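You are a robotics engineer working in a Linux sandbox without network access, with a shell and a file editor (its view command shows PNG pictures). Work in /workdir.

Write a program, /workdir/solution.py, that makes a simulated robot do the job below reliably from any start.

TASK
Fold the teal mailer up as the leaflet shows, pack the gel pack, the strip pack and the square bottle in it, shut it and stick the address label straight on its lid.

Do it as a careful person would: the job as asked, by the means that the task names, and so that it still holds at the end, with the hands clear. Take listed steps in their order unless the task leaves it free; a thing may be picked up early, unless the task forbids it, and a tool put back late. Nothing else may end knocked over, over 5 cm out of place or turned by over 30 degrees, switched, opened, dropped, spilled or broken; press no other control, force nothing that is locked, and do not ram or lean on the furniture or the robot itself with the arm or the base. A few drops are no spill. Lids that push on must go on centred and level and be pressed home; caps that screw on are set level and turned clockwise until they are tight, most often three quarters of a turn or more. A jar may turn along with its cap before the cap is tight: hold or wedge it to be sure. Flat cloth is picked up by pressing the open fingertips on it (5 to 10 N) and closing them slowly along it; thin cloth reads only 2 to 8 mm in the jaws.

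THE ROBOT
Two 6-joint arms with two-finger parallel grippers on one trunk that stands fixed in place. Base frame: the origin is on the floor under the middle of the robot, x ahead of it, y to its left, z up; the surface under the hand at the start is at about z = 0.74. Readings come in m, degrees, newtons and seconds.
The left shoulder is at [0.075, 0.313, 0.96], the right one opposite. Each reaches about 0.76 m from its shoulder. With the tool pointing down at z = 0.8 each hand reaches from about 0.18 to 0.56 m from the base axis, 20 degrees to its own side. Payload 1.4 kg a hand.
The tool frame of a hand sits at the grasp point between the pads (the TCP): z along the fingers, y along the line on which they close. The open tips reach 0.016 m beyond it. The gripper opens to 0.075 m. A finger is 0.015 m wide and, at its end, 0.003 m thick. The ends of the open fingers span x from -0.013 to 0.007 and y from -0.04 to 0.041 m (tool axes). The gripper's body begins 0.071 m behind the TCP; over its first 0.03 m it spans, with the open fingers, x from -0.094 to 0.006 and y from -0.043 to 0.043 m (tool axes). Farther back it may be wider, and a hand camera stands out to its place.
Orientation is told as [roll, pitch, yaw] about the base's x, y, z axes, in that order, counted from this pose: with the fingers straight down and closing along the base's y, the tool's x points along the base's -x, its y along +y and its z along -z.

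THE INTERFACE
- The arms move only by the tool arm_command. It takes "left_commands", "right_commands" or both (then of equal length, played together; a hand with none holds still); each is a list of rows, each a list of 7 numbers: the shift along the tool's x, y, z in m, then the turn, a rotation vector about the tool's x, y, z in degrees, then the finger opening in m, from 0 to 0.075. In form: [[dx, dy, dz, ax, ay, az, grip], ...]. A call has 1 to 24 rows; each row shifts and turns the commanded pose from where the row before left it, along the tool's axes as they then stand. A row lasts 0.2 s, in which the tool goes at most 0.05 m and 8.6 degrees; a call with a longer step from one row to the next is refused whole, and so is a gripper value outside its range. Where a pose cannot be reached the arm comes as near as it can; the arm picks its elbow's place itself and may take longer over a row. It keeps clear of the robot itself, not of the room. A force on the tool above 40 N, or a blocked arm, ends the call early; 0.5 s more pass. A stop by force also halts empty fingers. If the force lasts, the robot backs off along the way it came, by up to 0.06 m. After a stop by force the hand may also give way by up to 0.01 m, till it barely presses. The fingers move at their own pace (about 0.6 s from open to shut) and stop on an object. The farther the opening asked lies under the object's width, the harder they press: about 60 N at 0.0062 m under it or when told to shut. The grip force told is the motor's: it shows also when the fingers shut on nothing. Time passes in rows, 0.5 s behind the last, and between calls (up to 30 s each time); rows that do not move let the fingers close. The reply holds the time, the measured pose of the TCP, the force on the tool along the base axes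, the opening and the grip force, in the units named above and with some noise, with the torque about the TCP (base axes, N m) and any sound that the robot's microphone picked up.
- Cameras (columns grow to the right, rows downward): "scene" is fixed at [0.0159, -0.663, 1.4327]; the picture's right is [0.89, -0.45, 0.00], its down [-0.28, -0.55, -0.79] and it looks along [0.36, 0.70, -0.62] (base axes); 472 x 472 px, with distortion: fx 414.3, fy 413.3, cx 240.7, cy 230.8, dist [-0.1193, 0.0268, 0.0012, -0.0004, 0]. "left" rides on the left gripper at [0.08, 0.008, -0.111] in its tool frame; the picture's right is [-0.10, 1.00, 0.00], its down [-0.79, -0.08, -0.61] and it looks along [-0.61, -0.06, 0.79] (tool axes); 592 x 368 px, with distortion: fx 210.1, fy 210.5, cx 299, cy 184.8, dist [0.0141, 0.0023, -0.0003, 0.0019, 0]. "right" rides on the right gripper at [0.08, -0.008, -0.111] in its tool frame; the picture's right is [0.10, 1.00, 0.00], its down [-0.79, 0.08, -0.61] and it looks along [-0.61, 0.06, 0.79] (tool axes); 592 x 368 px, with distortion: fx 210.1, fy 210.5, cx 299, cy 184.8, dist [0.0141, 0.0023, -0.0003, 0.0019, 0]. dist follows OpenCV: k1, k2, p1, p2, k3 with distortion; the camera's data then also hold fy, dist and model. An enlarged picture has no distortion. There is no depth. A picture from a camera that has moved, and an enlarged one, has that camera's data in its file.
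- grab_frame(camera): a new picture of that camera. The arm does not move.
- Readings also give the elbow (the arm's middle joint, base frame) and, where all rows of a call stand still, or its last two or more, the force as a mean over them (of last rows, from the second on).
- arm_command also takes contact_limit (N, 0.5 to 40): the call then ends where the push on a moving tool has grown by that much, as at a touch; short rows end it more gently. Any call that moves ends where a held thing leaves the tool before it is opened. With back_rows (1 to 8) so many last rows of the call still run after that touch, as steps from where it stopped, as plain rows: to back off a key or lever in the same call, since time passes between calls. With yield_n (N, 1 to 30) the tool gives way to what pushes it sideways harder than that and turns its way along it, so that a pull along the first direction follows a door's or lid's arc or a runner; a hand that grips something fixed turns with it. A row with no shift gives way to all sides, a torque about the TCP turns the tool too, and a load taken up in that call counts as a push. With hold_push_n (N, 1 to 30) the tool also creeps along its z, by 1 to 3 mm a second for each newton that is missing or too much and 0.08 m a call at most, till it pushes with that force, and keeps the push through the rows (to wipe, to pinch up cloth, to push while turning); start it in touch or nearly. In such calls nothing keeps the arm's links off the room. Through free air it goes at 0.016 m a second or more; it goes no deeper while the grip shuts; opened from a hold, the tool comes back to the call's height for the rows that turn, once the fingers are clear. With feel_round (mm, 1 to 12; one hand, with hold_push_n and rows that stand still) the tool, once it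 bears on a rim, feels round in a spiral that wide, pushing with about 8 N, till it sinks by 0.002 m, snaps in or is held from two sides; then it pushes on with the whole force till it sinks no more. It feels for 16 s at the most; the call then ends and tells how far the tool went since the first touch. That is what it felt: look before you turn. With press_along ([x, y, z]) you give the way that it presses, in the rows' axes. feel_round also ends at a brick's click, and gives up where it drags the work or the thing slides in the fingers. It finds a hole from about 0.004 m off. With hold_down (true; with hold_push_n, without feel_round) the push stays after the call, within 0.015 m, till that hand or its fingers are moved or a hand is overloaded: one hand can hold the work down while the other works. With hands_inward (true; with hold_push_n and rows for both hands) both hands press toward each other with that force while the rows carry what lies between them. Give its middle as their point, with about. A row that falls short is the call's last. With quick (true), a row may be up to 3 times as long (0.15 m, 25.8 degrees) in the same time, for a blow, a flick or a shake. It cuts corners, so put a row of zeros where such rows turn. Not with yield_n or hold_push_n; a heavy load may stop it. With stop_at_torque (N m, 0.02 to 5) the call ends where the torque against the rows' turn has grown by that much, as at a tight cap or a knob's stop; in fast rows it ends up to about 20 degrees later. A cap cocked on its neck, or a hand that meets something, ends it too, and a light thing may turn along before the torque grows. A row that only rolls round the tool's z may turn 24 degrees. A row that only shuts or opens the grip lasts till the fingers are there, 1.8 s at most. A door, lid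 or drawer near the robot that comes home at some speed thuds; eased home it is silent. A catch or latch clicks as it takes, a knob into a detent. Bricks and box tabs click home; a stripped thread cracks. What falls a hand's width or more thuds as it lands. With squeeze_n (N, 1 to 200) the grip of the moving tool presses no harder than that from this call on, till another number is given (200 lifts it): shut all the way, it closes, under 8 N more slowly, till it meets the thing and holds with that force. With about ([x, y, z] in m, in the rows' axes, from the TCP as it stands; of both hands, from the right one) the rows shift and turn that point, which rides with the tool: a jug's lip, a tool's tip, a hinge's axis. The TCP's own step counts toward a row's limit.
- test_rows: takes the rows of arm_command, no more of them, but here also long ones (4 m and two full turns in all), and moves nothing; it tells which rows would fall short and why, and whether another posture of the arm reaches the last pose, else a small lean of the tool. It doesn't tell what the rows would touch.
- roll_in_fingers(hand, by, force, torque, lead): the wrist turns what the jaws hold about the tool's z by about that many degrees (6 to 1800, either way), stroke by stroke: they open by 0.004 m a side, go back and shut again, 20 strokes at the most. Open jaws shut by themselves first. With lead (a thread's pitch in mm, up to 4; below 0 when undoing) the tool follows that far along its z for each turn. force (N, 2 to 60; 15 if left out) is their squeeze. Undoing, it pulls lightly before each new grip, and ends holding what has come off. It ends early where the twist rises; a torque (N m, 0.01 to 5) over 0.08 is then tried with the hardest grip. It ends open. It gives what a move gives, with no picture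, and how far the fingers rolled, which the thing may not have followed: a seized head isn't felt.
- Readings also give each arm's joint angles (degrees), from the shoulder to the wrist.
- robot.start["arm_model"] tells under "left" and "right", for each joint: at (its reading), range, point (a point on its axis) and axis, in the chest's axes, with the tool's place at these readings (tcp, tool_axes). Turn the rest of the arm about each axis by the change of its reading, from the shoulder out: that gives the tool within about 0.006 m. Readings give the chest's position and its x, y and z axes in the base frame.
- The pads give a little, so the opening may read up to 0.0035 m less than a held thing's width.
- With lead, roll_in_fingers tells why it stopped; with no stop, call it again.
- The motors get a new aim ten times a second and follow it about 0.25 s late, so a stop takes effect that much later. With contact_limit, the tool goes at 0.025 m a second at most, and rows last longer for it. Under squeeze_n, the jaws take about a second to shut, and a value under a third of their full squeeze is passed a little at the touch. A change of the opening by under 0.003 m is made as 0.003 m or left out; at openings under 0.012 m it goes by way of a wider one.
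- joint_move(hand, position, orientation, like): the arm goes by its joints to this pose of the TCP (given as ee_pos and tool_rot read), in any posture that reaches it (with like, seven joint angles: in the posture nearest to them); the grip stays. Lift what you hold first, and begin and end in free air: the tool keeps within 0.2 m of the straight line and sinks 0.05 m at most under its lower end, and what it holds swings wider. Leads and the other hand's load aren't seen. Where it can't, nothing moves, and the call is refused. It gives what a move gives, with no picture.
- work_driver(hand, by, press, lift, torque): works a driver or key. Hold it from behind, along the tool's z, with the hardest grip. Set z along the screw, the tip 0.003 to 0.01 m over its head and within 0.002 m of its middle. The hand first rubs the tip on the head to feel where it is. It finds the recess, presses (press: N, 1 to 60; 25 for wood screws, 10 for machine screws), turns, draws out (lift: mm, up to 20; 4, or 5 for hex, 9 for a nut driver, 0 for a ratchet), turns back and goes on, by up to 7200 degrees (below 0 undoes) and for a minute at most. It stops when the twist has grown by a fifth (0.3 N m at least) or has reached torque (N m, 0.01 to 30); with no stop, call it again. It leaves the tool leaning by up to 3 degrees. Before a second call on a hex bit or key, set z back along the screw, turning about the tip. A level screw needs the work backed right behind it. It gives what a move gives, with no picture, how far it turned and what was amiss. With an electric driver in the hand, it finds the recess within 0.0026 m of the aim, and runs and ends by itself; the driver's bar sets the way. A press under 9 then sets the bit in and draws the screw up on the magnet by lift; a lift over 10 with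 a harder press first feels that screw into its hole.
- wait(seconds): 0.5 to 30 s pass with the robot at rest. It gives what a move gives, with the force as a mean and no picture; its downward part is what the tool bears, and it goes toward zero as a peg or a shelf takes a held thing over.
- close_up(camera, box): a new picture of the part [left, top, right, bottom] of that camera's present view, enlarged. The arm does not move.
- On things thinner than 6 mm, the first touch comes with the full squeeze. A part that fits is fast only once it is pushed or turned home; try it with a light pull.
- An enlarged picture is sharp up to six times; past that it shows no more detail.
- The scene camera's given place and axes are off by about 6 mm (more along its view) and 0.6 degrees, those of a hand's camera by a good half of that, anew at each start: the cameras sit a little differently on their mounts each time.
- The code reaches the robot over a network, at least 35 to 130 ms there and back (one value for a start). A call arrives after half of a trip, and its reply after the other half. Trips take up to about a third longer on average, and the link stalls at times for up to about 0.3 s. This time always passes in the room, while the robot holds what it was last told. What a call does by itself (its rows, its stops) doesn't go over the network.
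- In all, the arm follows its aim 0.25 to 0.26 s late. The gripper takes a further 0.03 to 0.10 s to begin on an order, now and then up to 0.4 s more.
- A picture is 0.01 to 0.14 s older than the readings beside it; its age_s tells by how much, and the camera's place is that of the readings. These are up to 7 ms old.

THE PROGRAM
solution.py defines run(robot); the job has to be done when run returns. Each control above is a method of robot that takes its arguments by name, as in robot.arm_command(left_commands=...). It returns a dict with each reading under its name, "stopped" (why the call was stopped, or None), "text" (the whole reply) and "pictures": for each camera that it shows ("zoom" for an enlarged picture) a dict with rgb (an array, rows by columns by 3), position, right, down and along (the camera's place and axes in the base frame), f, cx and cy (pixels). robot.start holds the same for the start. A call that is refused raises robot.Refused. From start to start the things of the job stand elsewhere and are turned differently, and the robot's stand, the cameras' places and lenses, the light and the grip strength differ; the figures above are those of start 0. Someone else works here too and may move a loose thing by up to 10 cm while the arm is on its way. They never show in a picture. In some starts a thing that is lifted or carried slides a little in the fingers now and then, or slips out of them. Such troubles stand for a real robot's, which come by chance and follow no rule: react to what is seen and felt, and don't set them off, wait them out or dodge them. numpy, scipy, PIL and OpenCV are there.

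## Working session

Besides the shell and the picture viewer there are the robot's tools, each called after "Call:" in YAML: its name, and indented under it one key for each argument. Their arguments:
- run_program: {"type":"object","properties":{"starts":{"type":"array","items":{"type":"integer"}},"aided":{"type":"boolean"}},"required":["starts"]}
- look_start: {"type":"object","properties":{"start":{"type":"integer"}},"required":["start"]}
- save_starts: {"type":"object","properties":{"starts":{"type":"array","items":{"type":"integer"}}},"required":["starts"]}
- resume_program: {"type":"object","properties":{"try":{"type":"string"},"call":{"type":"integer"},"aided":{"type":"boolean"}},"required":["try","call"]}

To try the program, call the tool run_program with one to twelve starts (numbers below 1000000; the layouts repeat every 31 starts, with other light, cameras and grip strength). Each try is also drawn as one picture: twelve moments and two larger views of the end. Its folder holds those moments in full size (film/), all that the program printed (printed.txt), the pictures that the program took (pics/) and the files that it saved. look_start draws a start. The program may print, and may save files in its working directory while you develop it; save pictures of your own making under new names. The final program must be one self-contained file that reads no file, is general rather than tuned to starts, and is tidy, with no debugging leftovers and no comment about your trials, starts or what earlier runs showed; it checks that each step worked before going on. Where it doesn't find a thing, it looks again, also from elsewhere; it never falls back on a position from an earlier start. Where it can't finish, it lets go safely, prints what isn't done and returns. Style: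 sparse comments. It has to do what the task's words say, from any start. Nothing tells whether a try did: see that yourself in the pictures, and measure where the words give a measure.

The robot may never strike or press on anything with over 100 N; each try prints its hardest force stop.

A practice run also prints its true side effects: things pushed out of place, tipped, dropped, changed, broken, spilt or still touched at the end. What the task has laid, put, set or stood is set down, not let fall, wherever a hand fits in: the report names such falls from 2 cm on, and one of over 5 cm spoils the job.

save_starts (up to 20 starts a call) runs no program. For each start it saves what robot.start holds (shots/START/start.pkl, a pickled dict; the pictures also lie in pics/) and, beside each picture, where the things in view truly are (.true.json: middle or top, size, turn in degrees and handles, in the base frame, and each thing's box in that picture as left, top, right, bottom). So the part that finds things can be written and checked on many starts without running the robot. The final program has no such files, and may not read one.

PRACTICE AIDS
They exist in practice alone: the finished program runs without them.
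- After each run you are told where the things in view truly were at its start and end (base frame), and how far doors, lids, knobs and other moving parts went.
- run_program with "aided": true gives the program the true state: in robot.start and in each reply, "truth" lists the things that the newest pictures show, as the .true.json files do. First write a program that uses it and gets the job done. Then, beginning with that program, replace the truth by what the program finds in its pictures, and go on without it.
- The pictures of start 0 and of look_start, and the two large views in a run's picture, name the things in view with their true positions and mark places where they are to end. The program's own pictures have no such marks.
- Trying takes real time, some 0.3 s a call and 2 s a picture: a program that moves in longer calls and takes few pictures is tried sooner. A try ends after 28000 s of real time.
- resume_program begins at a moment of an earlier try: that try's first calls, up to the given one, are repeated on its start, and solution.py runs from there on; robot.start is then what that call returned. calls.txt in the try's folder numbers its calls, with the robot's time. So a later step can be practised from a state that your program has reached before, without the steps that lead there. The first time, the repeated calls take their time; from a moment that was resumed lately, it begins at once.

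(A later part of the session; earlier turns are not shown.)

View /workdir/pics/m.png

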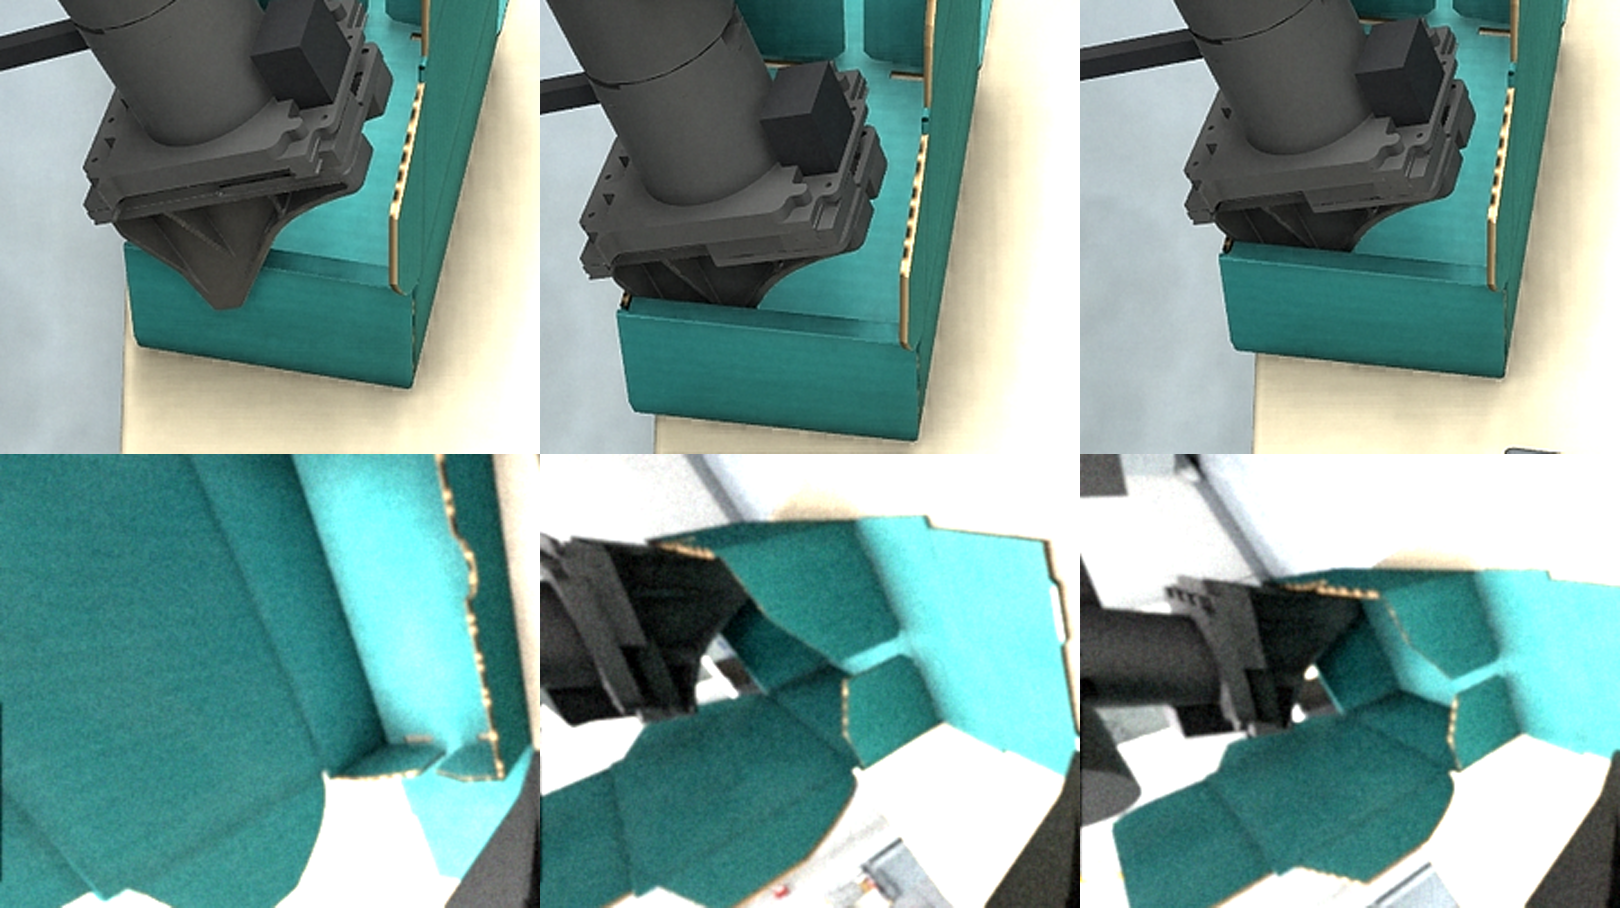

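```bash
cd /workdir; ls; ls runs | tail -20; wc -l src/*.py; cat runs/148_start1025/printed.txt | tail -30; cat runs/148_start1031/printed.txt | tail
```

```text
dev
exp
pics
runs
shots
solution.py
src
start0
144_start1018
144_start1021
144_start1023
144_start1038
144_start153
145_start1017
146_start153
147_start153
148_start1024
148_start1025
148_start1026
148_start1027
148_start1028
148_start1029
148_start1030
148_start1031
148_start1032
148_start1033
148_start1034
148_start1035
    93 src/a_geom.py
   225 src/b_arm.py
    75 src/c_model.py
   122 src/c_room.py
   300 src/d_sight.py
   168 src/d_things.py
   256 src/e_job.py
   639 src/f_fold.py
   183 src/g_lid.py
   279 src/h_pack.py
   431 src/j_label.py
  2771 total
Stopped: the label is not to be seen on the lid. Not done: stick the label straight.
Stopped: the hands have no room. Not done: fold the front wall, fold the back wall, fold the side walls, pack, fold the lid in, see that it is shut, stick the label straight.
```

```bash
cd /workdir; cat src/f_fold.py
```

```text
# ---------------------------------------------------------------- folding

def family(name):
    """A panel and all that hangs on it."""
    return [name] + [n for child in CREASES if PANELS[child][0] == name for n in family(child)]


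def side_parts(s):
    return family(('outer', s)) + [('front ear', s), ('back ear', s)]


class Pinch:
    """Where the fingertips hold a panel: this far along its crease and from it, slanting toward the crease's end."""

    def __init__(self, name, flip, along, radius, slant):
        _, at, out, _ = PANELS[name]
        side = abs(np.cross(out, Z))
        z = -out * cos(slant) - side * sin(slant)
        self.name, self.flip, self.along, self.radius, self.slant = name, flip, along, radius, slant
        double = name[0] == 'outer'
        self.local = pose(at + side * along + out * radius + double * 3.3 * Z, np.c_[np.cross(flip * Z, z), flip * Z, z])
        self.touch = side_parts(name[1]) if double else family(name)

    def aim(self, place, folds, grip=0, press=0, back=0):
        T = backed(place @ frames(folds)[self.name] @ self.local, back)
        return Aim(T, grip, -Z * press, {**folds, 'place': place}, () if grip else self.touch)

    def seen(self, sight, T):
        """The pinch that a hand at T really has."""
        parent, at, out, _ = PANELS[self.name]
        side = abs(np.cross(out, Z))
        T = inv(sight.place @ frames(sight.folds)[parent]) @ T
        p = T[:3, 3] - at
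        return Pinch(self.name, self.flip, p @ side, np.hypot(p @ out, p[2]), -np.degrees(np.arcsin(T[:3, 2] @ side)))


def tipped(place, angle):
    """The mailer tipped up about its front crease."""
    return place @ about(vec(0, -54, 0), X * angle)


class Folder(Mover):
    EAR_STANCES = {-1: (28, 0, 160, 0, 150), 1: (38, 0, 180, 0, 145)}
    # The inner fingertip's x and z, the hand's roll and opening, and the folds of the outer wall and the rest.
    ROLL = np.array([(234, 12, 38, 0, 0, 0), (194, 11, 42, 0, 11, 12), (188, 30, 42, 0, 20, 16), (164, 50, 36, 0, 35, 25),
                     (130, 70, 32, 42, 58, 25), (98, 81, 29, 68, 88, 20), (73, 78, 26, 66, 90, 60),
                     (52, 68, 20, 62, 90, 85), (54, 48, 12, 55, 90, 110), (62, 30, 4, 44, 90, 135),
                     (70, 19, 0, 35, 90, 150), (87, 38, 0, 16, 90, 178)], float)
    ROLL_AGAIN = np.vstack([ROLL[:4], [(130, 84, 38, 75, 50, 115), (95, 84, 38, 75, 60, 115), (66, 82, 38, 62, 80, 115),
                                       (57, 76, 34, 53, 90, 115), (57, 50, 16, 46, 90, 120)], ROLL[9:]])
    grip, misfit = None, np.eye(4)

    def arm_at(self, s):
        return self.right if s > 0 else self.left

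    def covering(self, shots):
        """The place, roughly, at which the mailer best covers the teal in the pictures."""
        place, folds = self.sight.place, self.sight.folds
        offset = climb(lambda d: sum(shot.overlap(place @ flat(*d * (6, 6, 3), 0), folds) for shot in shots), 3, (4, 2, 1))
        return place @ flat(*offset * (6, 6, 3), 0)

    def look(self, *arms, moved=0):
        """Fits the mailer to new pictures; searches for it where it doesn't lie as expected."""
        sight, best = self.sight, (-1,)
        if moved:
            sight.expect_place(sight.place, moved)
        before = sight.x.copy(), sight.P.copy()
        for _ in range(3):
            shots = [sight.zoom('scene', np.vstack(list(self.card({}).values())), 8 + moved / 2)]
            shots += [sight.shoot(arm.name) for arm in arms]
            share = sight.fit(shots, [r for r in (30, 24, 18) if r < 2 * moved] + [14, 10, 6, 4, 3])
            best = max(best, (share, sight.x.copy(), sight.P.copy()), key=lambda fit: fit[0])
            place = self.covering(shots)
            change = inv(sight.place) @ place
            log('look', share, change[:2, 3], err(self))
            if np.linalg.norm([*change[:2, 3], 2 * bearing(change[:, 0])]) < (17.9 if share > 0.4 else 5):
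                break
            sight.keep(*before)
            sight.expect_place(place, 12)
            moved = max(moved, 12)
        sight.keep(*best[1:])
        return best[0]

    def let_go(self, arm, width=36, back=45):
        self.go(arm, Aim(arm.goal, arm.grip), Aim(arm.goal, width), rest=2)
        self.go(arm, in_reach(arm, backed(arm.goal, back)))

    def follow(self, arm, aim_at, stops, effort, most):
        """Goes through the stops against a crease, each time with as much more effort as the last step lacked.

        The aims' pushes are those for each newton of effort along the way.
        """
        for stop in stops:
            aim = aim_at(stop)
            ahead = unit((aim.T - aim_at(stop - 1).T)[:3, 3])
            aim.push *= effort
            self.go(arm, aim, speed=90)
            lag = (arm.goal - arm.at)[:3, 3] @ ahead
            effort = float(np.clip(effort + 0.9 * arm.stiffness(ahead) * lag, 0.5, most))
            if stop == stops[-1]: log('follow', stop, lag, effort, state(self, arm))
        return effort

    def steer(self, arm, aim_at, stops, effort, most, sure=True):
        """Goes through the stops against a crease, with as much push as it takes to get to each.

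        The aims' pushes give the way in which the effort is expected.
        """
        aside = np.zeros(3)
        for stop in stops:
            for attempt in range(7):
                aim = aim_at(stop)
                ahead = unit(aim.push)
                aim.push = ahead * effort + aside
                self.go(arm, aim, speed=70)
                lag = (aim_at(stop).T - arm.at)[:3, 3]
                more, behind = 0.8 * arm.push_for(lag), lag @ ahead
                effort = float(np.clip(effort + more @ ahead + 0.3 * attempt * (behind > 3), 0, most))
                aside += more - ahead * (more @ ahead)
                aside *= min(1, most / 2 / (np.linalg.norm(aside) + 1e-9))
                if behind < 3.5 and np.linalg.norm(lag - behind * ahead) < 4:
                    break
            log('steer', stop, attempt, self.sight.place[:3, :3].T @ lag, effort, self.sight.place[:3, :3].T @ aside)
            if behind > 7 and sure:
                raise Failure('a crease does not give')
            aside /= 2
        return effort

    def pry_pose(self, flip, x, pitch, roll, shift=0, rise=0):
        """Open fingers, one tip at the front wall's edge and one on the floor; a roll below 0 lifts the second."""
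        R = turn(X * -roll) @ turn(Y * pitch) @ turn(Z * 90 * (1 - flip)) @ DOWN
        across = turn(X * -roll) @ Y * 37.5
        edge = vec(x, shift - 111.3, rise)
        return self.sight.place @ pose(edge + (across if roll < -2.3 else vec(0, 75, 3) - across), R)

    def pry_front(self, clear=245):
        """Catches the front wall's edge with one fingertip and levers it up about the other, which holds the floor down."""
        def prying(side, flip, half, x, pitch, roll):
            return [{self.arm_at(side): Aim(self.pry_pose(flip, half * x, pitch, *where), 75, -Z * press, touch=family('front'))}
                    for where, press in (((-8, -10, 35), 0), ((0,), 20), ((roll,), 20))]

        side, flip, half, x, pitch, most = self.plan(prying, (45, 0, 28), (22, 22, 8), SIGNS[3])
        arm = self.arm_at(side)

        def at(*where):
            return self.pry_pose(flip, half * x, pitch, *where)

        def pressing(roll, grip, drive=6, press=25, share=1.0):
            T = about(apply(level, Y * flip * 37.5), self.way(-X) * (roll + 2.3)) @ level
            return Aim(T, grip, self.way((0, drive, -press)), twist=np.cross(T[:3, 1] * flip * 39, -Z * press * share))

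        def gone():
            return (arm.at - at(-8))[:3, 3] @ self.way(Y)

        self.travel(arm, Aim(at(-8, -10, 35), 75), rest=1)
        self.look(arm, moved=6)
        self.go(arm, at(-8, -10, 10), Aim(at(-8, -10), 75, -Z * 2), Aim(at(-8, 7), 75, self.way((0, 1, -2))), speed=30, rest=1)
        for height in (1, 2.2):
            # A tip that sticks on the table, or catches on its edge, is eased back and brought up to the card in the air.
            if gone() < -2:
                log('stalled', gone(), (arm.at - at(-8))[2, 3])
                self.go(arm, Aim(at(-8, gone() - 2), 75, -Z * 2), at(-8, -14, 8), at(-8, -12, height), at(-8, 8, height),
                        speed=30, rest=1)
                log('level', gone(), (arm.at - at(-8))[2, 3])
        cramped = clear - apply(self.sight.place, Y * -111)[0]
        if cramped > 15:
            self.go(arm, Aim(at(-8, cramped + 10), 75, self.way((0, 1, -2))), at(-8, cramped, 40), speed=40)
            self.sight.expect_place(self.sight.place @ pose(Y * (cramped + 8)), 1)
            return self.look(arm, moved=16)
        shift = gone()
        log('edge met', 0, 0, shift)
        self.go(arm, Aim(at(-2.3, shift), 75, self.way((0, 1.5, -16))), speed=30, rest=2)
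        level, reached = arm.at, 0
        self.go(arm, pressing(-2.3, 75, share=0.9), rest=1)
        self.go(arm, pressing(-2.3, 0, share=0.9), rest=3, squeeze_n=11)
        for roll, press in ((3, 25), (8, 24), (14, 22), (20, 22), (most, 22)):
            if self.go(arm, pressing(roll, 0, press=press), spin=20, again=0)['stopped'] or arm.width < 50:
                break
            reached = roll
        log('pry', reached, arm.width)
        self.go(arm, Aim(pressing(reached, 0).T, 75, -Z * 12), rest=3, squeeze_n=200)
        self.go(arm, pressing(reached, 0).T, at(0, -5, 45))
        front = self.sight.folds['front']
        self.sight.expect('front', max(front, 0.5 * (front + 1.2 * reached - 8)), 5)
        self.sight.expect_place(self.sight.place @ pose(Y * max(0, shift)), 1)
        self.look(arm, moved=8)

    def front_aims(self, flip, along, slant):
        """Steep open fingers come down before the raised front wall, move on till its edge touches them, and shut."""
        place, front = self.sight.place, self.sight.folds['front']
        steep = max(front, min(front + 35, 65))
        depth = min(27, (57.3 * sin(front) - 5 * cos(steep) - 6 * abs(sin(slant))) / sin(steep))
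        pinch = Pinch('front', flip, along, 57.3 - depth, slant)
        shut = shifted(pinch.aim(place, {'front': steep}).T,
                       57.3 * self.way((0, cos(steep) - cos(front), sin(front) - sin(steep))))
        wide = shifted(shut, 17 * self.way((0, sin(steep), cos(steep))))
        before = shifted(wide, self.way(-Y) * 12)
        return pinch, steep, [Aim(T, grip, touch=family('front')) for T, grip in (
            (backed(before, 45), 38), (before, 38), (shifted(wide, self.way(Y) * 3), 38), (shut, 0))]

    def take_front(self, arm, *stance):
        pinch, steep, aims = self.front_aims(*stance)
        self.travel(arm, aims[0])
        self.go(arm, *aims[1:], speed=50, rest=3)
        self.go(arm, pinch.aim(self.sight.place, {'front': steep}, press=6), speed=50, rest=2)
        log('front taken', steep, pinch.radius, arm.width)
        if not 1 < arm.width < 4.5:
            self.let_go(arm)
            return None
        return pinch, steep

    def carrying(self, pinch, there, angles, press, count):
        """Aims that slide the mailer to a place while the front wall's fold goes from one angle to another."""
        return [pinch.aim(blend(self.sight.place, there, t), {'front': np.interp(t, (0, 1), angles)}, press=press)
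                for t in np.linspace(0, 1, count)]

    def cranking(self, flip, along, slant, *there):
        pinch = Pinch('front', flip, along, 33, slant)
        aims = [pinch.aim(flat(*there), {'front': front}, press=press) for front, press in ((60, 0), (100, 8), (156, 16))]
        aims[-1].T = shifted(aims[-1].T, Z * 12)
        return [{self.left: aim} for aim in aims]

    def bring_front(self, goal):
        """Takes the front wall with either hand, bends it up and slides the mailer toward this place."""
        def bringing(side, flip, half, along, slant, *there):
            pinch, steep, aims = self.front_aims(flip, half * along, slant)
            aims = aims[:3:2] + self.carrying(pinch, flat(*there), (steep, 90), 7, 4) + [pinch.aim(flat(*there), {'front': 62})]
            return [{self.arm_at(side): aim} for aim in aims]

        side, flip, half, along, slant, *there = self.plan(bringing, (42, 0, *goal), (20, 25, 60, 120, 70), SIGNS[3], 4)
        arm, there = self.arm_at(side), flat(*there)
        taken = self.take_front(arm, flip, half * along, slant)
        if taken:
            pinch, steep = taken
            self.go(arm, *self.carrying(pinch, there, (steep, 90), 7, 9), speed=100, rest=1)
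            self.go(arm, *[pinch.aim(there, {'front': a}, press=4) for a in (75, 62)])
            self.let_go(arm)
            self.sight.expect_place(there, 6)
            self.sight.expect('front', 50, 8)
        self.park(arm)
        self.look(self.left, self.right, moved=14)

    def crank_front(self):
        """Folds the front wall so far over that it springs back to upright."""
        arm = self.left

        def cranking(flip, along, slant, *there):
            taking = [{arm: aim} for aim in self.front_aims(flip, along, slant)[2][:3:2]]
            return taking + self.cranking(flip, along, slant, *there)

        start = self.sight.place
        flip, along, slant, *there = self.plan(cranking, (-38, -8, *start[:2, 3], bearing(start[:, 0])), (18, 15, 50, 60, 25),
                                               SIGNS[1], 4)
        taken, there = self.take_front(arm, flip, along, slant), flat(*there)
        if taken:
            pinch, steep = taken
            self.go(arm, *self.carrying(pinch, there, (steep, 70), 3, 4), rest=1)
            self.sight.expect_place(there, 6)
            over = [pinch.aim(there, {'front': a}, press=8 + max(0, a - 110) / 5) for a in np.linspace(80, 156, 9)]
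            self.go(arm, *over, rest=1)
            snap(self, 'over', arm=arm)
            self.robot.wait(seconds=30)
            self.go(arm, *[pinch.aim(there, {'front': a}, press=(a - 80) / 6) for a in range(145, 84, -10)])
            self.let_go(arm)
            self.sight.expect('front', 85, 8)
            for s in (1, -1):
                self.sight.expect(('front ear', s), -28, 8)
        self.park(arm)
        self.look(self.left, self.right, moved=8)

    def fold_front(self):
        goal = self.plan(self.cranking, (-38, -8, max(self.edge + 80, 400), -40, -45), (18, 15, 80, 100, 35), SIGNS[1])[3:]
        for attempt in itertools.count():
            place, front = self.sight.place, self.sight.folds['front']
            if front > 75:
                return
            if attempt > 30:
                raise Failure('the front wall does not stay up')
            try:
                if front < np.interp(attempt, (6, 18), (18, 12)):
                    self.pry_front()
                elif front < 38 or np.linalg.norm(place[:2, 3] - goal[:2]) > 50 or abs(wrap(bearing(place[:, 0]) - goal[2])) > 20:
                    self.bring_front(goal)
                else:
                    self.crank_front()
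< truncated lines 285-353 >
...ht.expect('lid', 10, 7)
        self.look(right, moved=12)
        place, self.grip = self.sight.place, self.grip.seen(self.sight, left.at)
        log('pinch', self.grip.along, self.grip.radius, self.grip.slant)
        effort = self.follow(left, folding, (76, 88, 95), effort, 9)
        self.follow(left, lambda angle: folding(angle, True), (95,), effort, 6)
        snap(self, 'held', ('scene',), arm=left)
        self.sight.expect('back', 92, 5)
        self.go(right, Aim(right.goal, 0), backed(right.goal, 70))
        self.park(right)
        most = max(angle for angle in range(110, 142, 2) if angle == 110 or left.room(folding(angle).T) > 2)
        self.follow(left, lambda angle: folding(angle, True), [*np.linspace(107, most, 4), most], effort, 7)
        snap(self, 'over', ('scene',), arm=left)
        self.robot.wait(seconds=20)
        self.go(left, *[self.grip.aim(place, {'back': angle}, press=8) for angle in range(most - 10, 94, -10)],
                self.grip.aim(place, {'back': 90}, press=8), rest=1)
        self.sight.expect('back', 85, 7)
        self.sight.expect('lid', 4, 7)
        self.look(right, moved=12)
        self.grip = self.grip.seen(self.sight, left.at)
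        log('pinch', self.grip.along, self.grip.radius, self.grip.slant)

    def fold_back(self):
        for _ in range(3):
            self.lift_to_lid()
            if self.grip:
                break
            self.park(self.left)
            self.park(self.right)
            self.look(self.left, self.right, moved=14)
        else:
            raise Failure('the lid cannot be taken')
        for back in (40, 80, 80):
            self.crank_back(back)
            if self.sight.folds['back'] > 80 and self.sight.folds['lid'] < 11:
                return
        if self.sight.folds['back'] < 70:
            raise Failure('the back wall does not stay up')

    def holding(self, place, press=12, lift=0, back=90):
        """The hand that holds the lid or a finished side wall presses the mailer on the table."""
        folds = {'back': back, 'lid': 0} if self.grip.name == 'lid' else {self.grip.name: 90}
        aim = self.grip.aim(shifted(place @ self.misfit, Z * lift), folds)
        aim.push, aim.holds_on = -press * place[:3, :3] @ (0, cos(back), sin(back)), True
        return aim

    def ear_aim(self, place, s, t, angle, lean, yaw, toward, last_yaw, last_toward):
        wall, share = 'back' if t > 0 else 'front', np.clip(angle / 160, 0, 1)
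        spoke, ahead = (vec(cos(a), -t * sin(a), 0) for a in (angle, angle + 90))
        leaning = about(vec(0, t * 54, HALF), X * t * (self.sight.folds[wall] - 90))
        p = vec(95, t * 54, 22) + (36 + max(0, -angle) / 4) * spoke - 7 * ahead
        p[1] = apply(leaning, p)[1]
        T = place @ sided(s, hand(p, yaw + share * (last_yaw - yaw), lean, toward + share * (last_toward - toward)))
        name = wall + ' ear', s
        return Aim(T, 0, place[:3, :3] @ (ahead * (s, 1, 1)), {name: max(-28, angle)}, (name, wall) if angle > -40 else ())

    def ear_scenes(self, place, s, t, *stance):
        aims = [self.ear_aim(place, s, t, angle, *stance) for angle in (-52, 30, 100, 155)]
        return [{self.arm_at(s): aim} for aim in [Aim(backed(aims[0].T, 45), 0, folds=aims[0].folds)] + aims]

    def fold_ear(self, s, t, leaning):
        """Sweeps an ear inward with the shut fingers; they jam if the mailer gives way, and then begin again."""
        arm, name = self.arm_at(s), ('back ear' if t > 0 else 'front ear', s)

        def sweeping(*stance):
            return self.ear_scenes(self.sight.place, s, t, *stance)

        def aim_at(angle):
            return self.ear_aim(self.sight.place, s, t, angle, *stance)

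        for _ in range(4):
            stance = self.plan(sweeping, self.EAR_STANCES[t], (14, 40, 40, 40, 40))
            above, behind = (scene[arm] for scene in sweeping(*stance)[:2])
            self.travel(arm, above, Aim(behind.T, 0))
            self.follow(arm, aim_at, (-10, 25, 60, 95, 125, 150, 150), 1, 5)
            jammed = arm.lag > 14
            self.robot.wait(seconds=5)
            back = [aim_at(angle).T for angle in (125, 95, 65, 30)[:3 + jammed]]
            self.go(arm, *back, backed(back[-1], 50))
            self.sight.expect(name, *(50, 20) if jammed else (85, 10))
            keep_shots(self, 'ear', [self.sight.shoot(arm.name)]); log('ear', s, t, ang(name))
            if not jammed:
                return
            self.steady(self.arm_at(-s), leaning, 3)
        raise Failure('an ear does not fold in')

    def right_front(self, s):
        """Pushes the front wall upright, so that its ear lies low enough for the side wall to close over it."""
        arm, place = self.arm_at(s), self.sight.place

        def pushing(x, yaw, lean, toward):
            return [{arm: Aim(place @ sided(s, hand((x, y, z), yaw, lean, toward)), 0, self.way((0, push, 0)), touch=touch)}
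                    for y, z, push, touch in ((-80, 85, 0, ()), (-80, 38, 0, ()), (-57, 38, 2, ('front', ('front ear', s))))]

        above, before, pushed = (scene[arm] for scene in self.plan_scenes(pushing, (70, 0, 15, 130), (20, 40, 15, 50)))
        self.travel(arm, above, before)
        self.go(arm, pushed, speed=60, rest=3)
        self.go(arm, before, above)
        self.sight.expect('front', 90, 4)

    def side_aim(self, place, s, stage, y, pitch, table=ROLL):
        x, z, roll, grip, outer, rest = (np.interp(stage, 10 * np.arange(len(table)), column) for column in table.T)
        R = turn(Y * roll) @ turn(X * pitch * min(1, stage / 40)) @ turn(Z * 90) @ DOWN
        T = place @ sided(s, pose(vec(x, y, z) + turn(Y * roll) @ X * grip / 2, R))
        push = vec(-s, 0, 0) if stage < 65 else vec(-s / 2, 0, -1) if stage < 75 else -Z
        return Aim(T, grip, place[:3, :3] @ push, {('outer', s): outer, ('top', s): rest / 2, ('inner', s): rest / 2},
                   side_parts(s))

    def side_scenes(self, place, s, *stance):
        return [{self.arm_at(s): self.side_aim(place, s, stage, *stance)} for stage in (0, 40, 70, 110)]

    def raise_strip(self, s, stance):
        """One hand lifts the mailer and sets its side strip down on the other's fingers, which raise it."""
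        arm, holder, by_lid = self.arm_at(s), self.arm_at(-s), self.grip.name == 'lid'

        def aim_at(stage):
            return self.side_aim(self.sight.place, s, stage, *stance)

        for lift in (55, 70, 85):
            place = self.sight.place
            self.travel(arm, Aim(shifted(aim_at(0).T, Z * 30), 0), aim_at(0).T)
            self.go(holder, self.holding(place @ about(X * -98 * s, Y * -6 * s * by_lid), 0, lift + 15 * by_lid), rest=1)
            self.go(arm, aim_at(10).T, speed=80)
            snap(self, 'lifted', (arm.name,), arm=arm)
            self.go(holder, self.holding(place, 0), self.holding(place))
            for name, angle in aim_at(10).folds.items():
                self.sight.expect(name, angle, 4)
            self.steady(holder)
            snap(self, 'under', (arm.name,), arm=arm)
            effort = self.follow(arm, aim_at, (20, 30, 40), 1.5, 8)
            shot = self.sight.shoot(arm.name)
            lying, raised = (shot.overlap(self.sight.place, {**self.sight.folds, **aim_at(stage).folds}) for stage in (0, 40))
            log('strip', lying, raised, ang(('outer', s)))
            if raised > lying:
                return effort
            self.go(arm, aim_at(30).T, Aim(shifted(aim_at(0).T, Z * 40), 0))
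            for name in aim_at(0).folds:
                self.sight.expect(name, 0, 2)
            self.steady(holder)
        raise Failure('a side strip does not come up')

    def roll_side(self, s):
        arm, place, table = self.arm_at(s), self.sight.place, self.ROLL

        def rolling(*stance):
            return self.side_scenes(place, s, *stance)

        def aim_at(stage):
            return self.side_aim(self.sight.place, s, stage, *stance, table)

        stance = self.plan(rolling, (0, 30), (12, 15))
        effort = self.raise_strip(s, stance)
        for _ in range(3):
            effort = self.steer(arm, aim_at, (50, 60, 70), effort, 10, sure=False)
            if arm.lag < 9:
                self.follow(arm, aim_at, (80, 90, 100), min(effort, 4), 4)
            snap(self, 'rolled', (arm.name,), arm=arm)
            if arm.lag < 12 and self.latch_side(arm, s, stance[1]):
                return
            table, effort = self.ROLL_AGAIN, 2
            self.go(arm, Aim(arm.at, 50), Aim(shifted(arm.at, Z * (TABLE + 95 - arm.at[2, 3])), 50), squeeze_n=200)
            self.go(arm, Aim(shifted(aim_at(40).T, Z * 45), 75), Aim(aim_at(40).T, 75))
            for name in aim_at(40).folds:
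                self.sight.expect(name, 50, 12)
            self.steady(self.arm_at(-s))
        raise Failure('a side wall does not click home')

    def straddling(self, s, pitch, grip, roll=0, press=0, z=13):
        """The fingers astride a side wall; rolled about its top, the inner tip pushes the inner wall outward."""
        upright = pose((99.8 - min(grip, 24) / 2, 0, z), turn(X * pitch) @ turn(Z * 90) @ DOWN)
        T = self.sight.place @ sided(s, about(vec(99.8, 0, 59.5), Y * -roll) @ upright)
        return Aim(T, grip, -Z * press, {('outer', s): 90, ('top', s): 82, ('inner', s): 98}, side_parts(s))

    def latch_side(self, arm, s, pitch):
        """Eases the inner wall's tabs over the floor, so slowly that they drop into their slots, and presses them home."""
        clicks = self.body.clicks
        self.go(arm, self.straddling(s, pitch, 35, z=15))
        self.go(arm, *[self.straddling(s, pitch, grip, press=-3) for grip in (31, 27, 23, 19, 14)], rest=2)
        tab(self, arm, s, 'narrow')
        for roll, press in ((13, 3), (15, 5), (17, 3), (15, 8)):
            self.go(arm, self.straddling(s, pitch, 14, 7), spin=8)
            self.go(arm, self.straddling(s, pitch, 14, roll, press), spin=2.2, rest=2)
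            tab(self, arm, s, f'roll{roll}')
            self.go(arm, self.straddling(s, pitch, 14, roll / 2, 7), self.straddling(s, pitch, 14), spin=4)
            tab(self, arm, s, 'back')
            if self.body.clicks > clicks:
                break
        self.go(arm, Aim(arm.at, 36), rest=1)
        x = abs(apply(inv(self.sight.place), arm.at[:3, 3])[0]) - 2
        top = self.sight.place @ sided(s, pose((x, 0, 62), turn(X * pitch) @ turn(Z * 90) @ DOWN))
        self.go(arm, Aim(shifted(top, Z * 20), 36), Aim(shifted(top, Z * 20), 0), rest=3)
        self.go(arm, shifted(top, Z * 5), top, speed=25)
        for push in (5, 10, 15):
            if arm.at[2, 3] > TABLE + 50:
                self.go(arm, Aim(top, 0, -Z * push), rest=2)
        self.go(arm, top, shifted(top, Z * 20))
        tab(self, arm, s, 'pressed')
        return self.body.clicks > clicks

    def take_side(self, s):
        arm, place = self.arm_at(s), self.sight.place

        def taking(along, slant):
            pinch = Pinch(('outer', s), 1, along, 32, slant)
            return [{arm: pinch.aim(place, {('outer', s): 90}, 36, back=back)} for back in (45, 0)]

        along, slant = self.plan(taking, (-5, -25), (15, 20))
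        self.travel(arm, *[scene[arm] for scene in taking(along, slant)])
        self.grip, self.misfit = Pinch(('outer', s), 1, along, 32, slant), np.eye(4)
        self.go(arm, self.holding(place, 0), self.holding(place, 0), rest=2)
        self.go(arm, self.holding(place))
        snap(self, 'taken', (arm.name,), arm=arm)

    def carry(self, holder, place, back=90, rounds=1):
        start = self.sight.place
        change = inv(start) @ place
        if np.linalg.norm(change[:2, 3]) > 8 or abs(bearing(change[:, 0])) > 3:
            self.go(holder, *[self.holding(blend(start, place, t), 0, 6) for t in np.linspace(0, 1, 6)], rest=1)
            self.go(holder, self.holding(place, 2), self.holding(place))
            self.sight.expect_place(place, 8)
        self.steady(holder, back, rounds)

    def steady(self, holder, back=90, rounds=5):
        """Looks how the held mailer stands, and takes the kink out of back wall and lid."""
        by_lid, kink = self.grip.name == 'lid', 5
        for left in range(rounds, 0, -1):
            held = self.sight.place @ self.misfit
            self.go(holder, self.holding(self.sight.place, back=back), rest=1)
            self.sight.expect('back', back - np.clip(kink / 2, -3, 10) * by_lid, 7 if by_lid else 2)
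            self.sight.expect('lid', 4, 7)
            self.look(self.other(holder), moved=7)
            self.misfit = inv(self.sight.place) @ held
            if not by_lid:
                return
            # The lid is not always in view; the hand that holds it tells its place too.
            felt = (inv(self.sight.place) @ holder.at - self.grip.aim(np.eye(4), {'back': back, 'lid': 0}).T)[1, 3]
            kink = 0.7 * felt + 0.3 * 58 * (cos(self.sight.folds['back']) - cos(back))
            log('kink', felt, kink, ang('back'))
            self.sight.expect('back', back - kink, 3)
            if -4 < kink < 2.5 or left == 1:
                return
            self.misfit = self.misfit @ pose(-Y * np.clip(kink, -10, 15))

    def fold_side(self, s):
        arm, holder = self.arm_at(s), self.arm_at(-s)
        leaning = 80 if self.grip.name == 'lid' else 90

        def tucking(*there):
            return [{**scene, holder: self.holding(flat(*there), back=leaning)} for t in (-1, 1)
                    for scene in self.ear_scenes(flat(*there), s, t, *self.EAR_STANCES[t])[1::3]]

        def rolling(pitch, *there):
            return [{**scene, holder: self.holding(flat(*there))} for scene in self.side_scenes(flat(*there), s, 0, pitch)[::3]]

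        there = self.plan(tucking, (max(self.edge + 85, 360), -10 * s, -90 + 15 * s), (50, 140, 25))
        self.carry(holder, flat(*there), leaning, 3)
        self.fold_ear(s, -1, leaning)
        self.steady(holder, leaning, 3)
        self.fold_ear(s, 1, leaning)
        self.steady(holder, rounds=2)
        self.right_front(s)
        save(self, f'ears{s}')
        there = self.plan(rolling, (30, *there), (15, 60, 160, 25))[1:]
        if np.linalg.norm(there[:2] - self.sight.place[:2, 3]) > 25:
            self.park(arm)
        self.carry(holder, flat(*there), rounds=3)
        self.roll_side(s)
        for name in side_parts(s):
            self.sight.expect(name, 90, 1)
        self.sight.expect('front', 88, 2)

    def fold_sides(self):
        self.fold_side(1)
        self.take_side(1)
        self.let_go(self.left, 40, 85)
        self.park(self.left)
        save(self, 'right')
        self.fold_side(-1)
        self.sight.expect('front', 90, 1)
        self.park(self.left)

    def set_tray(self, place):
        """The right hand, which holds a side wall, sets the mailer in a place and leaves it."""
        self.carry(self.right, place)
        self.let_go(self.right, 30, 50)
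        self.park(self.right)
        self.look(self.left, self.right, moved=6)
```

```bash
cd /workdir; sed -n 283,356p src/f_fold.py
```

```text
                else:
                    self.crank_front()
            except NoRoom:
                self.pry_front(min(300, apply(place, Y * -111)[0] + 20))

    def lift_to_lid(self):
        """One hand lifts the mailer by its front wall, so that the other can take the lid; then it is set down tipped."""
        left, right, start, front = self.left, self.right, self.sight.place, self.sight.folds['front']

        def stages(flip, along, slant, lid_slant, *there):
            wall, lid, place = Pinch('front', flip, along, 30, slant), Pinch('lid', -1, -76, 28, lid_slant), flat(*there)
            raised = tipped(shifted(place, Z * 35), 22)
            return wall, lid, [
                {right: wall.aim(start, {'front': front}, 40)},
                {right: wall.aim(raised, {'front': 52}), left: lid.aim(raised, {'front': 52}, 60)},
                {right: Aim(self.rest_pose(right), 0), left: lid.aim(place, {'back': 132, 'lid': -6}, press=10)},
                {left: lid.aim(raised, {'front': 52}, 60, back=85)}]

        def lifting(*values):
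            return stages(*values)[2]

        values = self.plan(lifting, (45, 10, -62, *start[:2, 3], bearing(start[:, 0])), (30, 25, 12, 50, 60, 25), SIGNS[1])
        (wall, lid, scenes), place = stages(*values), flat(*values[-3:])
        raised = shifted(place, Z * 35)
        self.travel(right, wall.aim(start, {'front': front}, 40, back=50), scenes[0][right])
        self.go(right, wall.aim(start, {'front': front}), rest=3)
        self.go(right, wall.aim(shifted(start, Z * 15), {'front': 55}), wall.aim(raised, {'front': 45}),
                wall.aim(raised, {'front': 30}), rest=4, speed=100)
        self.sight.expect_place(place, 5)
        shots = [self.sight.zoom('scene', np.vstack(list(self.card(scenes[1][left].folds).values())), 30),
                 self.sight.shoot('left')]
        tilt = max(range(0, 46, 2), key=lambda t: sum(shot.overlap(tipped(raised, t), {'front': 30 + t}) for shot in shots))
        taking = lid.aim(tipped(raised, tilt), {}, 60)
        self.things['shown'] = np.vstack(list(self.card(taking.folds).values()))
        self.travel(left, Aim(backed(taking.T, 85), 60))
        del self.things['shown']
        for short in (0, 6, 12):
            self.go(left, Aim(backed(taking.T, short), 60), Aim(backed(taking.T, short), 0), rest=3, speed=100)
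            log('lid taken', tilt, short, left.width, right.width)
            if left.width < 4.5:
                break
        if 1 < left.width < 4.5:
            self.grip = Pinch('lid', -1, lid.along - short, 32, lid.slant)
            self.body.move({right: [wall.aim(tipped(place, 16), {'front': front})],
                            left: [backed(lid.aim(tipped(place, 16), {}).T, short)]}, speed=80, rest=1)
        else:
            self.let_go(left, 60, 85)
            self.go(right, wall.aim(place, {'front': front}), speed=80, rest=1)
        self.let_go(right)

    def crank_back(self, back):
        """The right hand pins the floor while the left, which holds the lid, raises the back wall and folds it over."""
        left, right, place = self.left, self.right, self.sight.place

        def pinning(side, x, y, yaw, lean, toward):
            pin = Aim(place @ hand((x, y, 3), side + yaw, lean, toward), 0, -Z * 15)
            return [{right: pin, left: self.grip.aim(place, {'back': angle, 'lid': 0})} for angle in (45, 97)]

        def folding(angle, steep=False):
            aim = self.grip.aim(place, {'back': angle, 'lid': np.clip((70 - angle) / 4, -8, 0)})
            slope = min(180, angle + 70) if steep else angle
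            aim.push = self.way((0, -sin(slope), cos(slope))) / cos(slope - angle)
            return aim

        pin = self.plan_scenes(pinning, (40, 10, 0, 28, 90), (30, 15, 30, 8, 40), ((0,), (180,)))[0][right]
        self.travel(right, Aim(backed(pin.T, 60), 0))
        lying = self.grip.aim(place @ pose(Y * (8 if back < 45 else 0)), {'back': back, 'lid': 0})
        self.body.move({right: [Aim(shifted(pin.T, Z * 20), 0), Aim(pin.T, 0, -Z * 4), pin], left: [left.goal, lying]}, speed=80)
        effort = self.follow(left, folding, (max(back, 58),), 2, 9)
        self.sight.expect('back', max(back, 58) - 10, 8)
        self.sight.expect('lid', 10, 7)
        self.look(right, moved=12)
        place, self.grip = self.sight.place, self.grip.seen(self.sight, left.at)
        log('pinch', self.grip.along, self.grip.radius, self.grip.slant)
```

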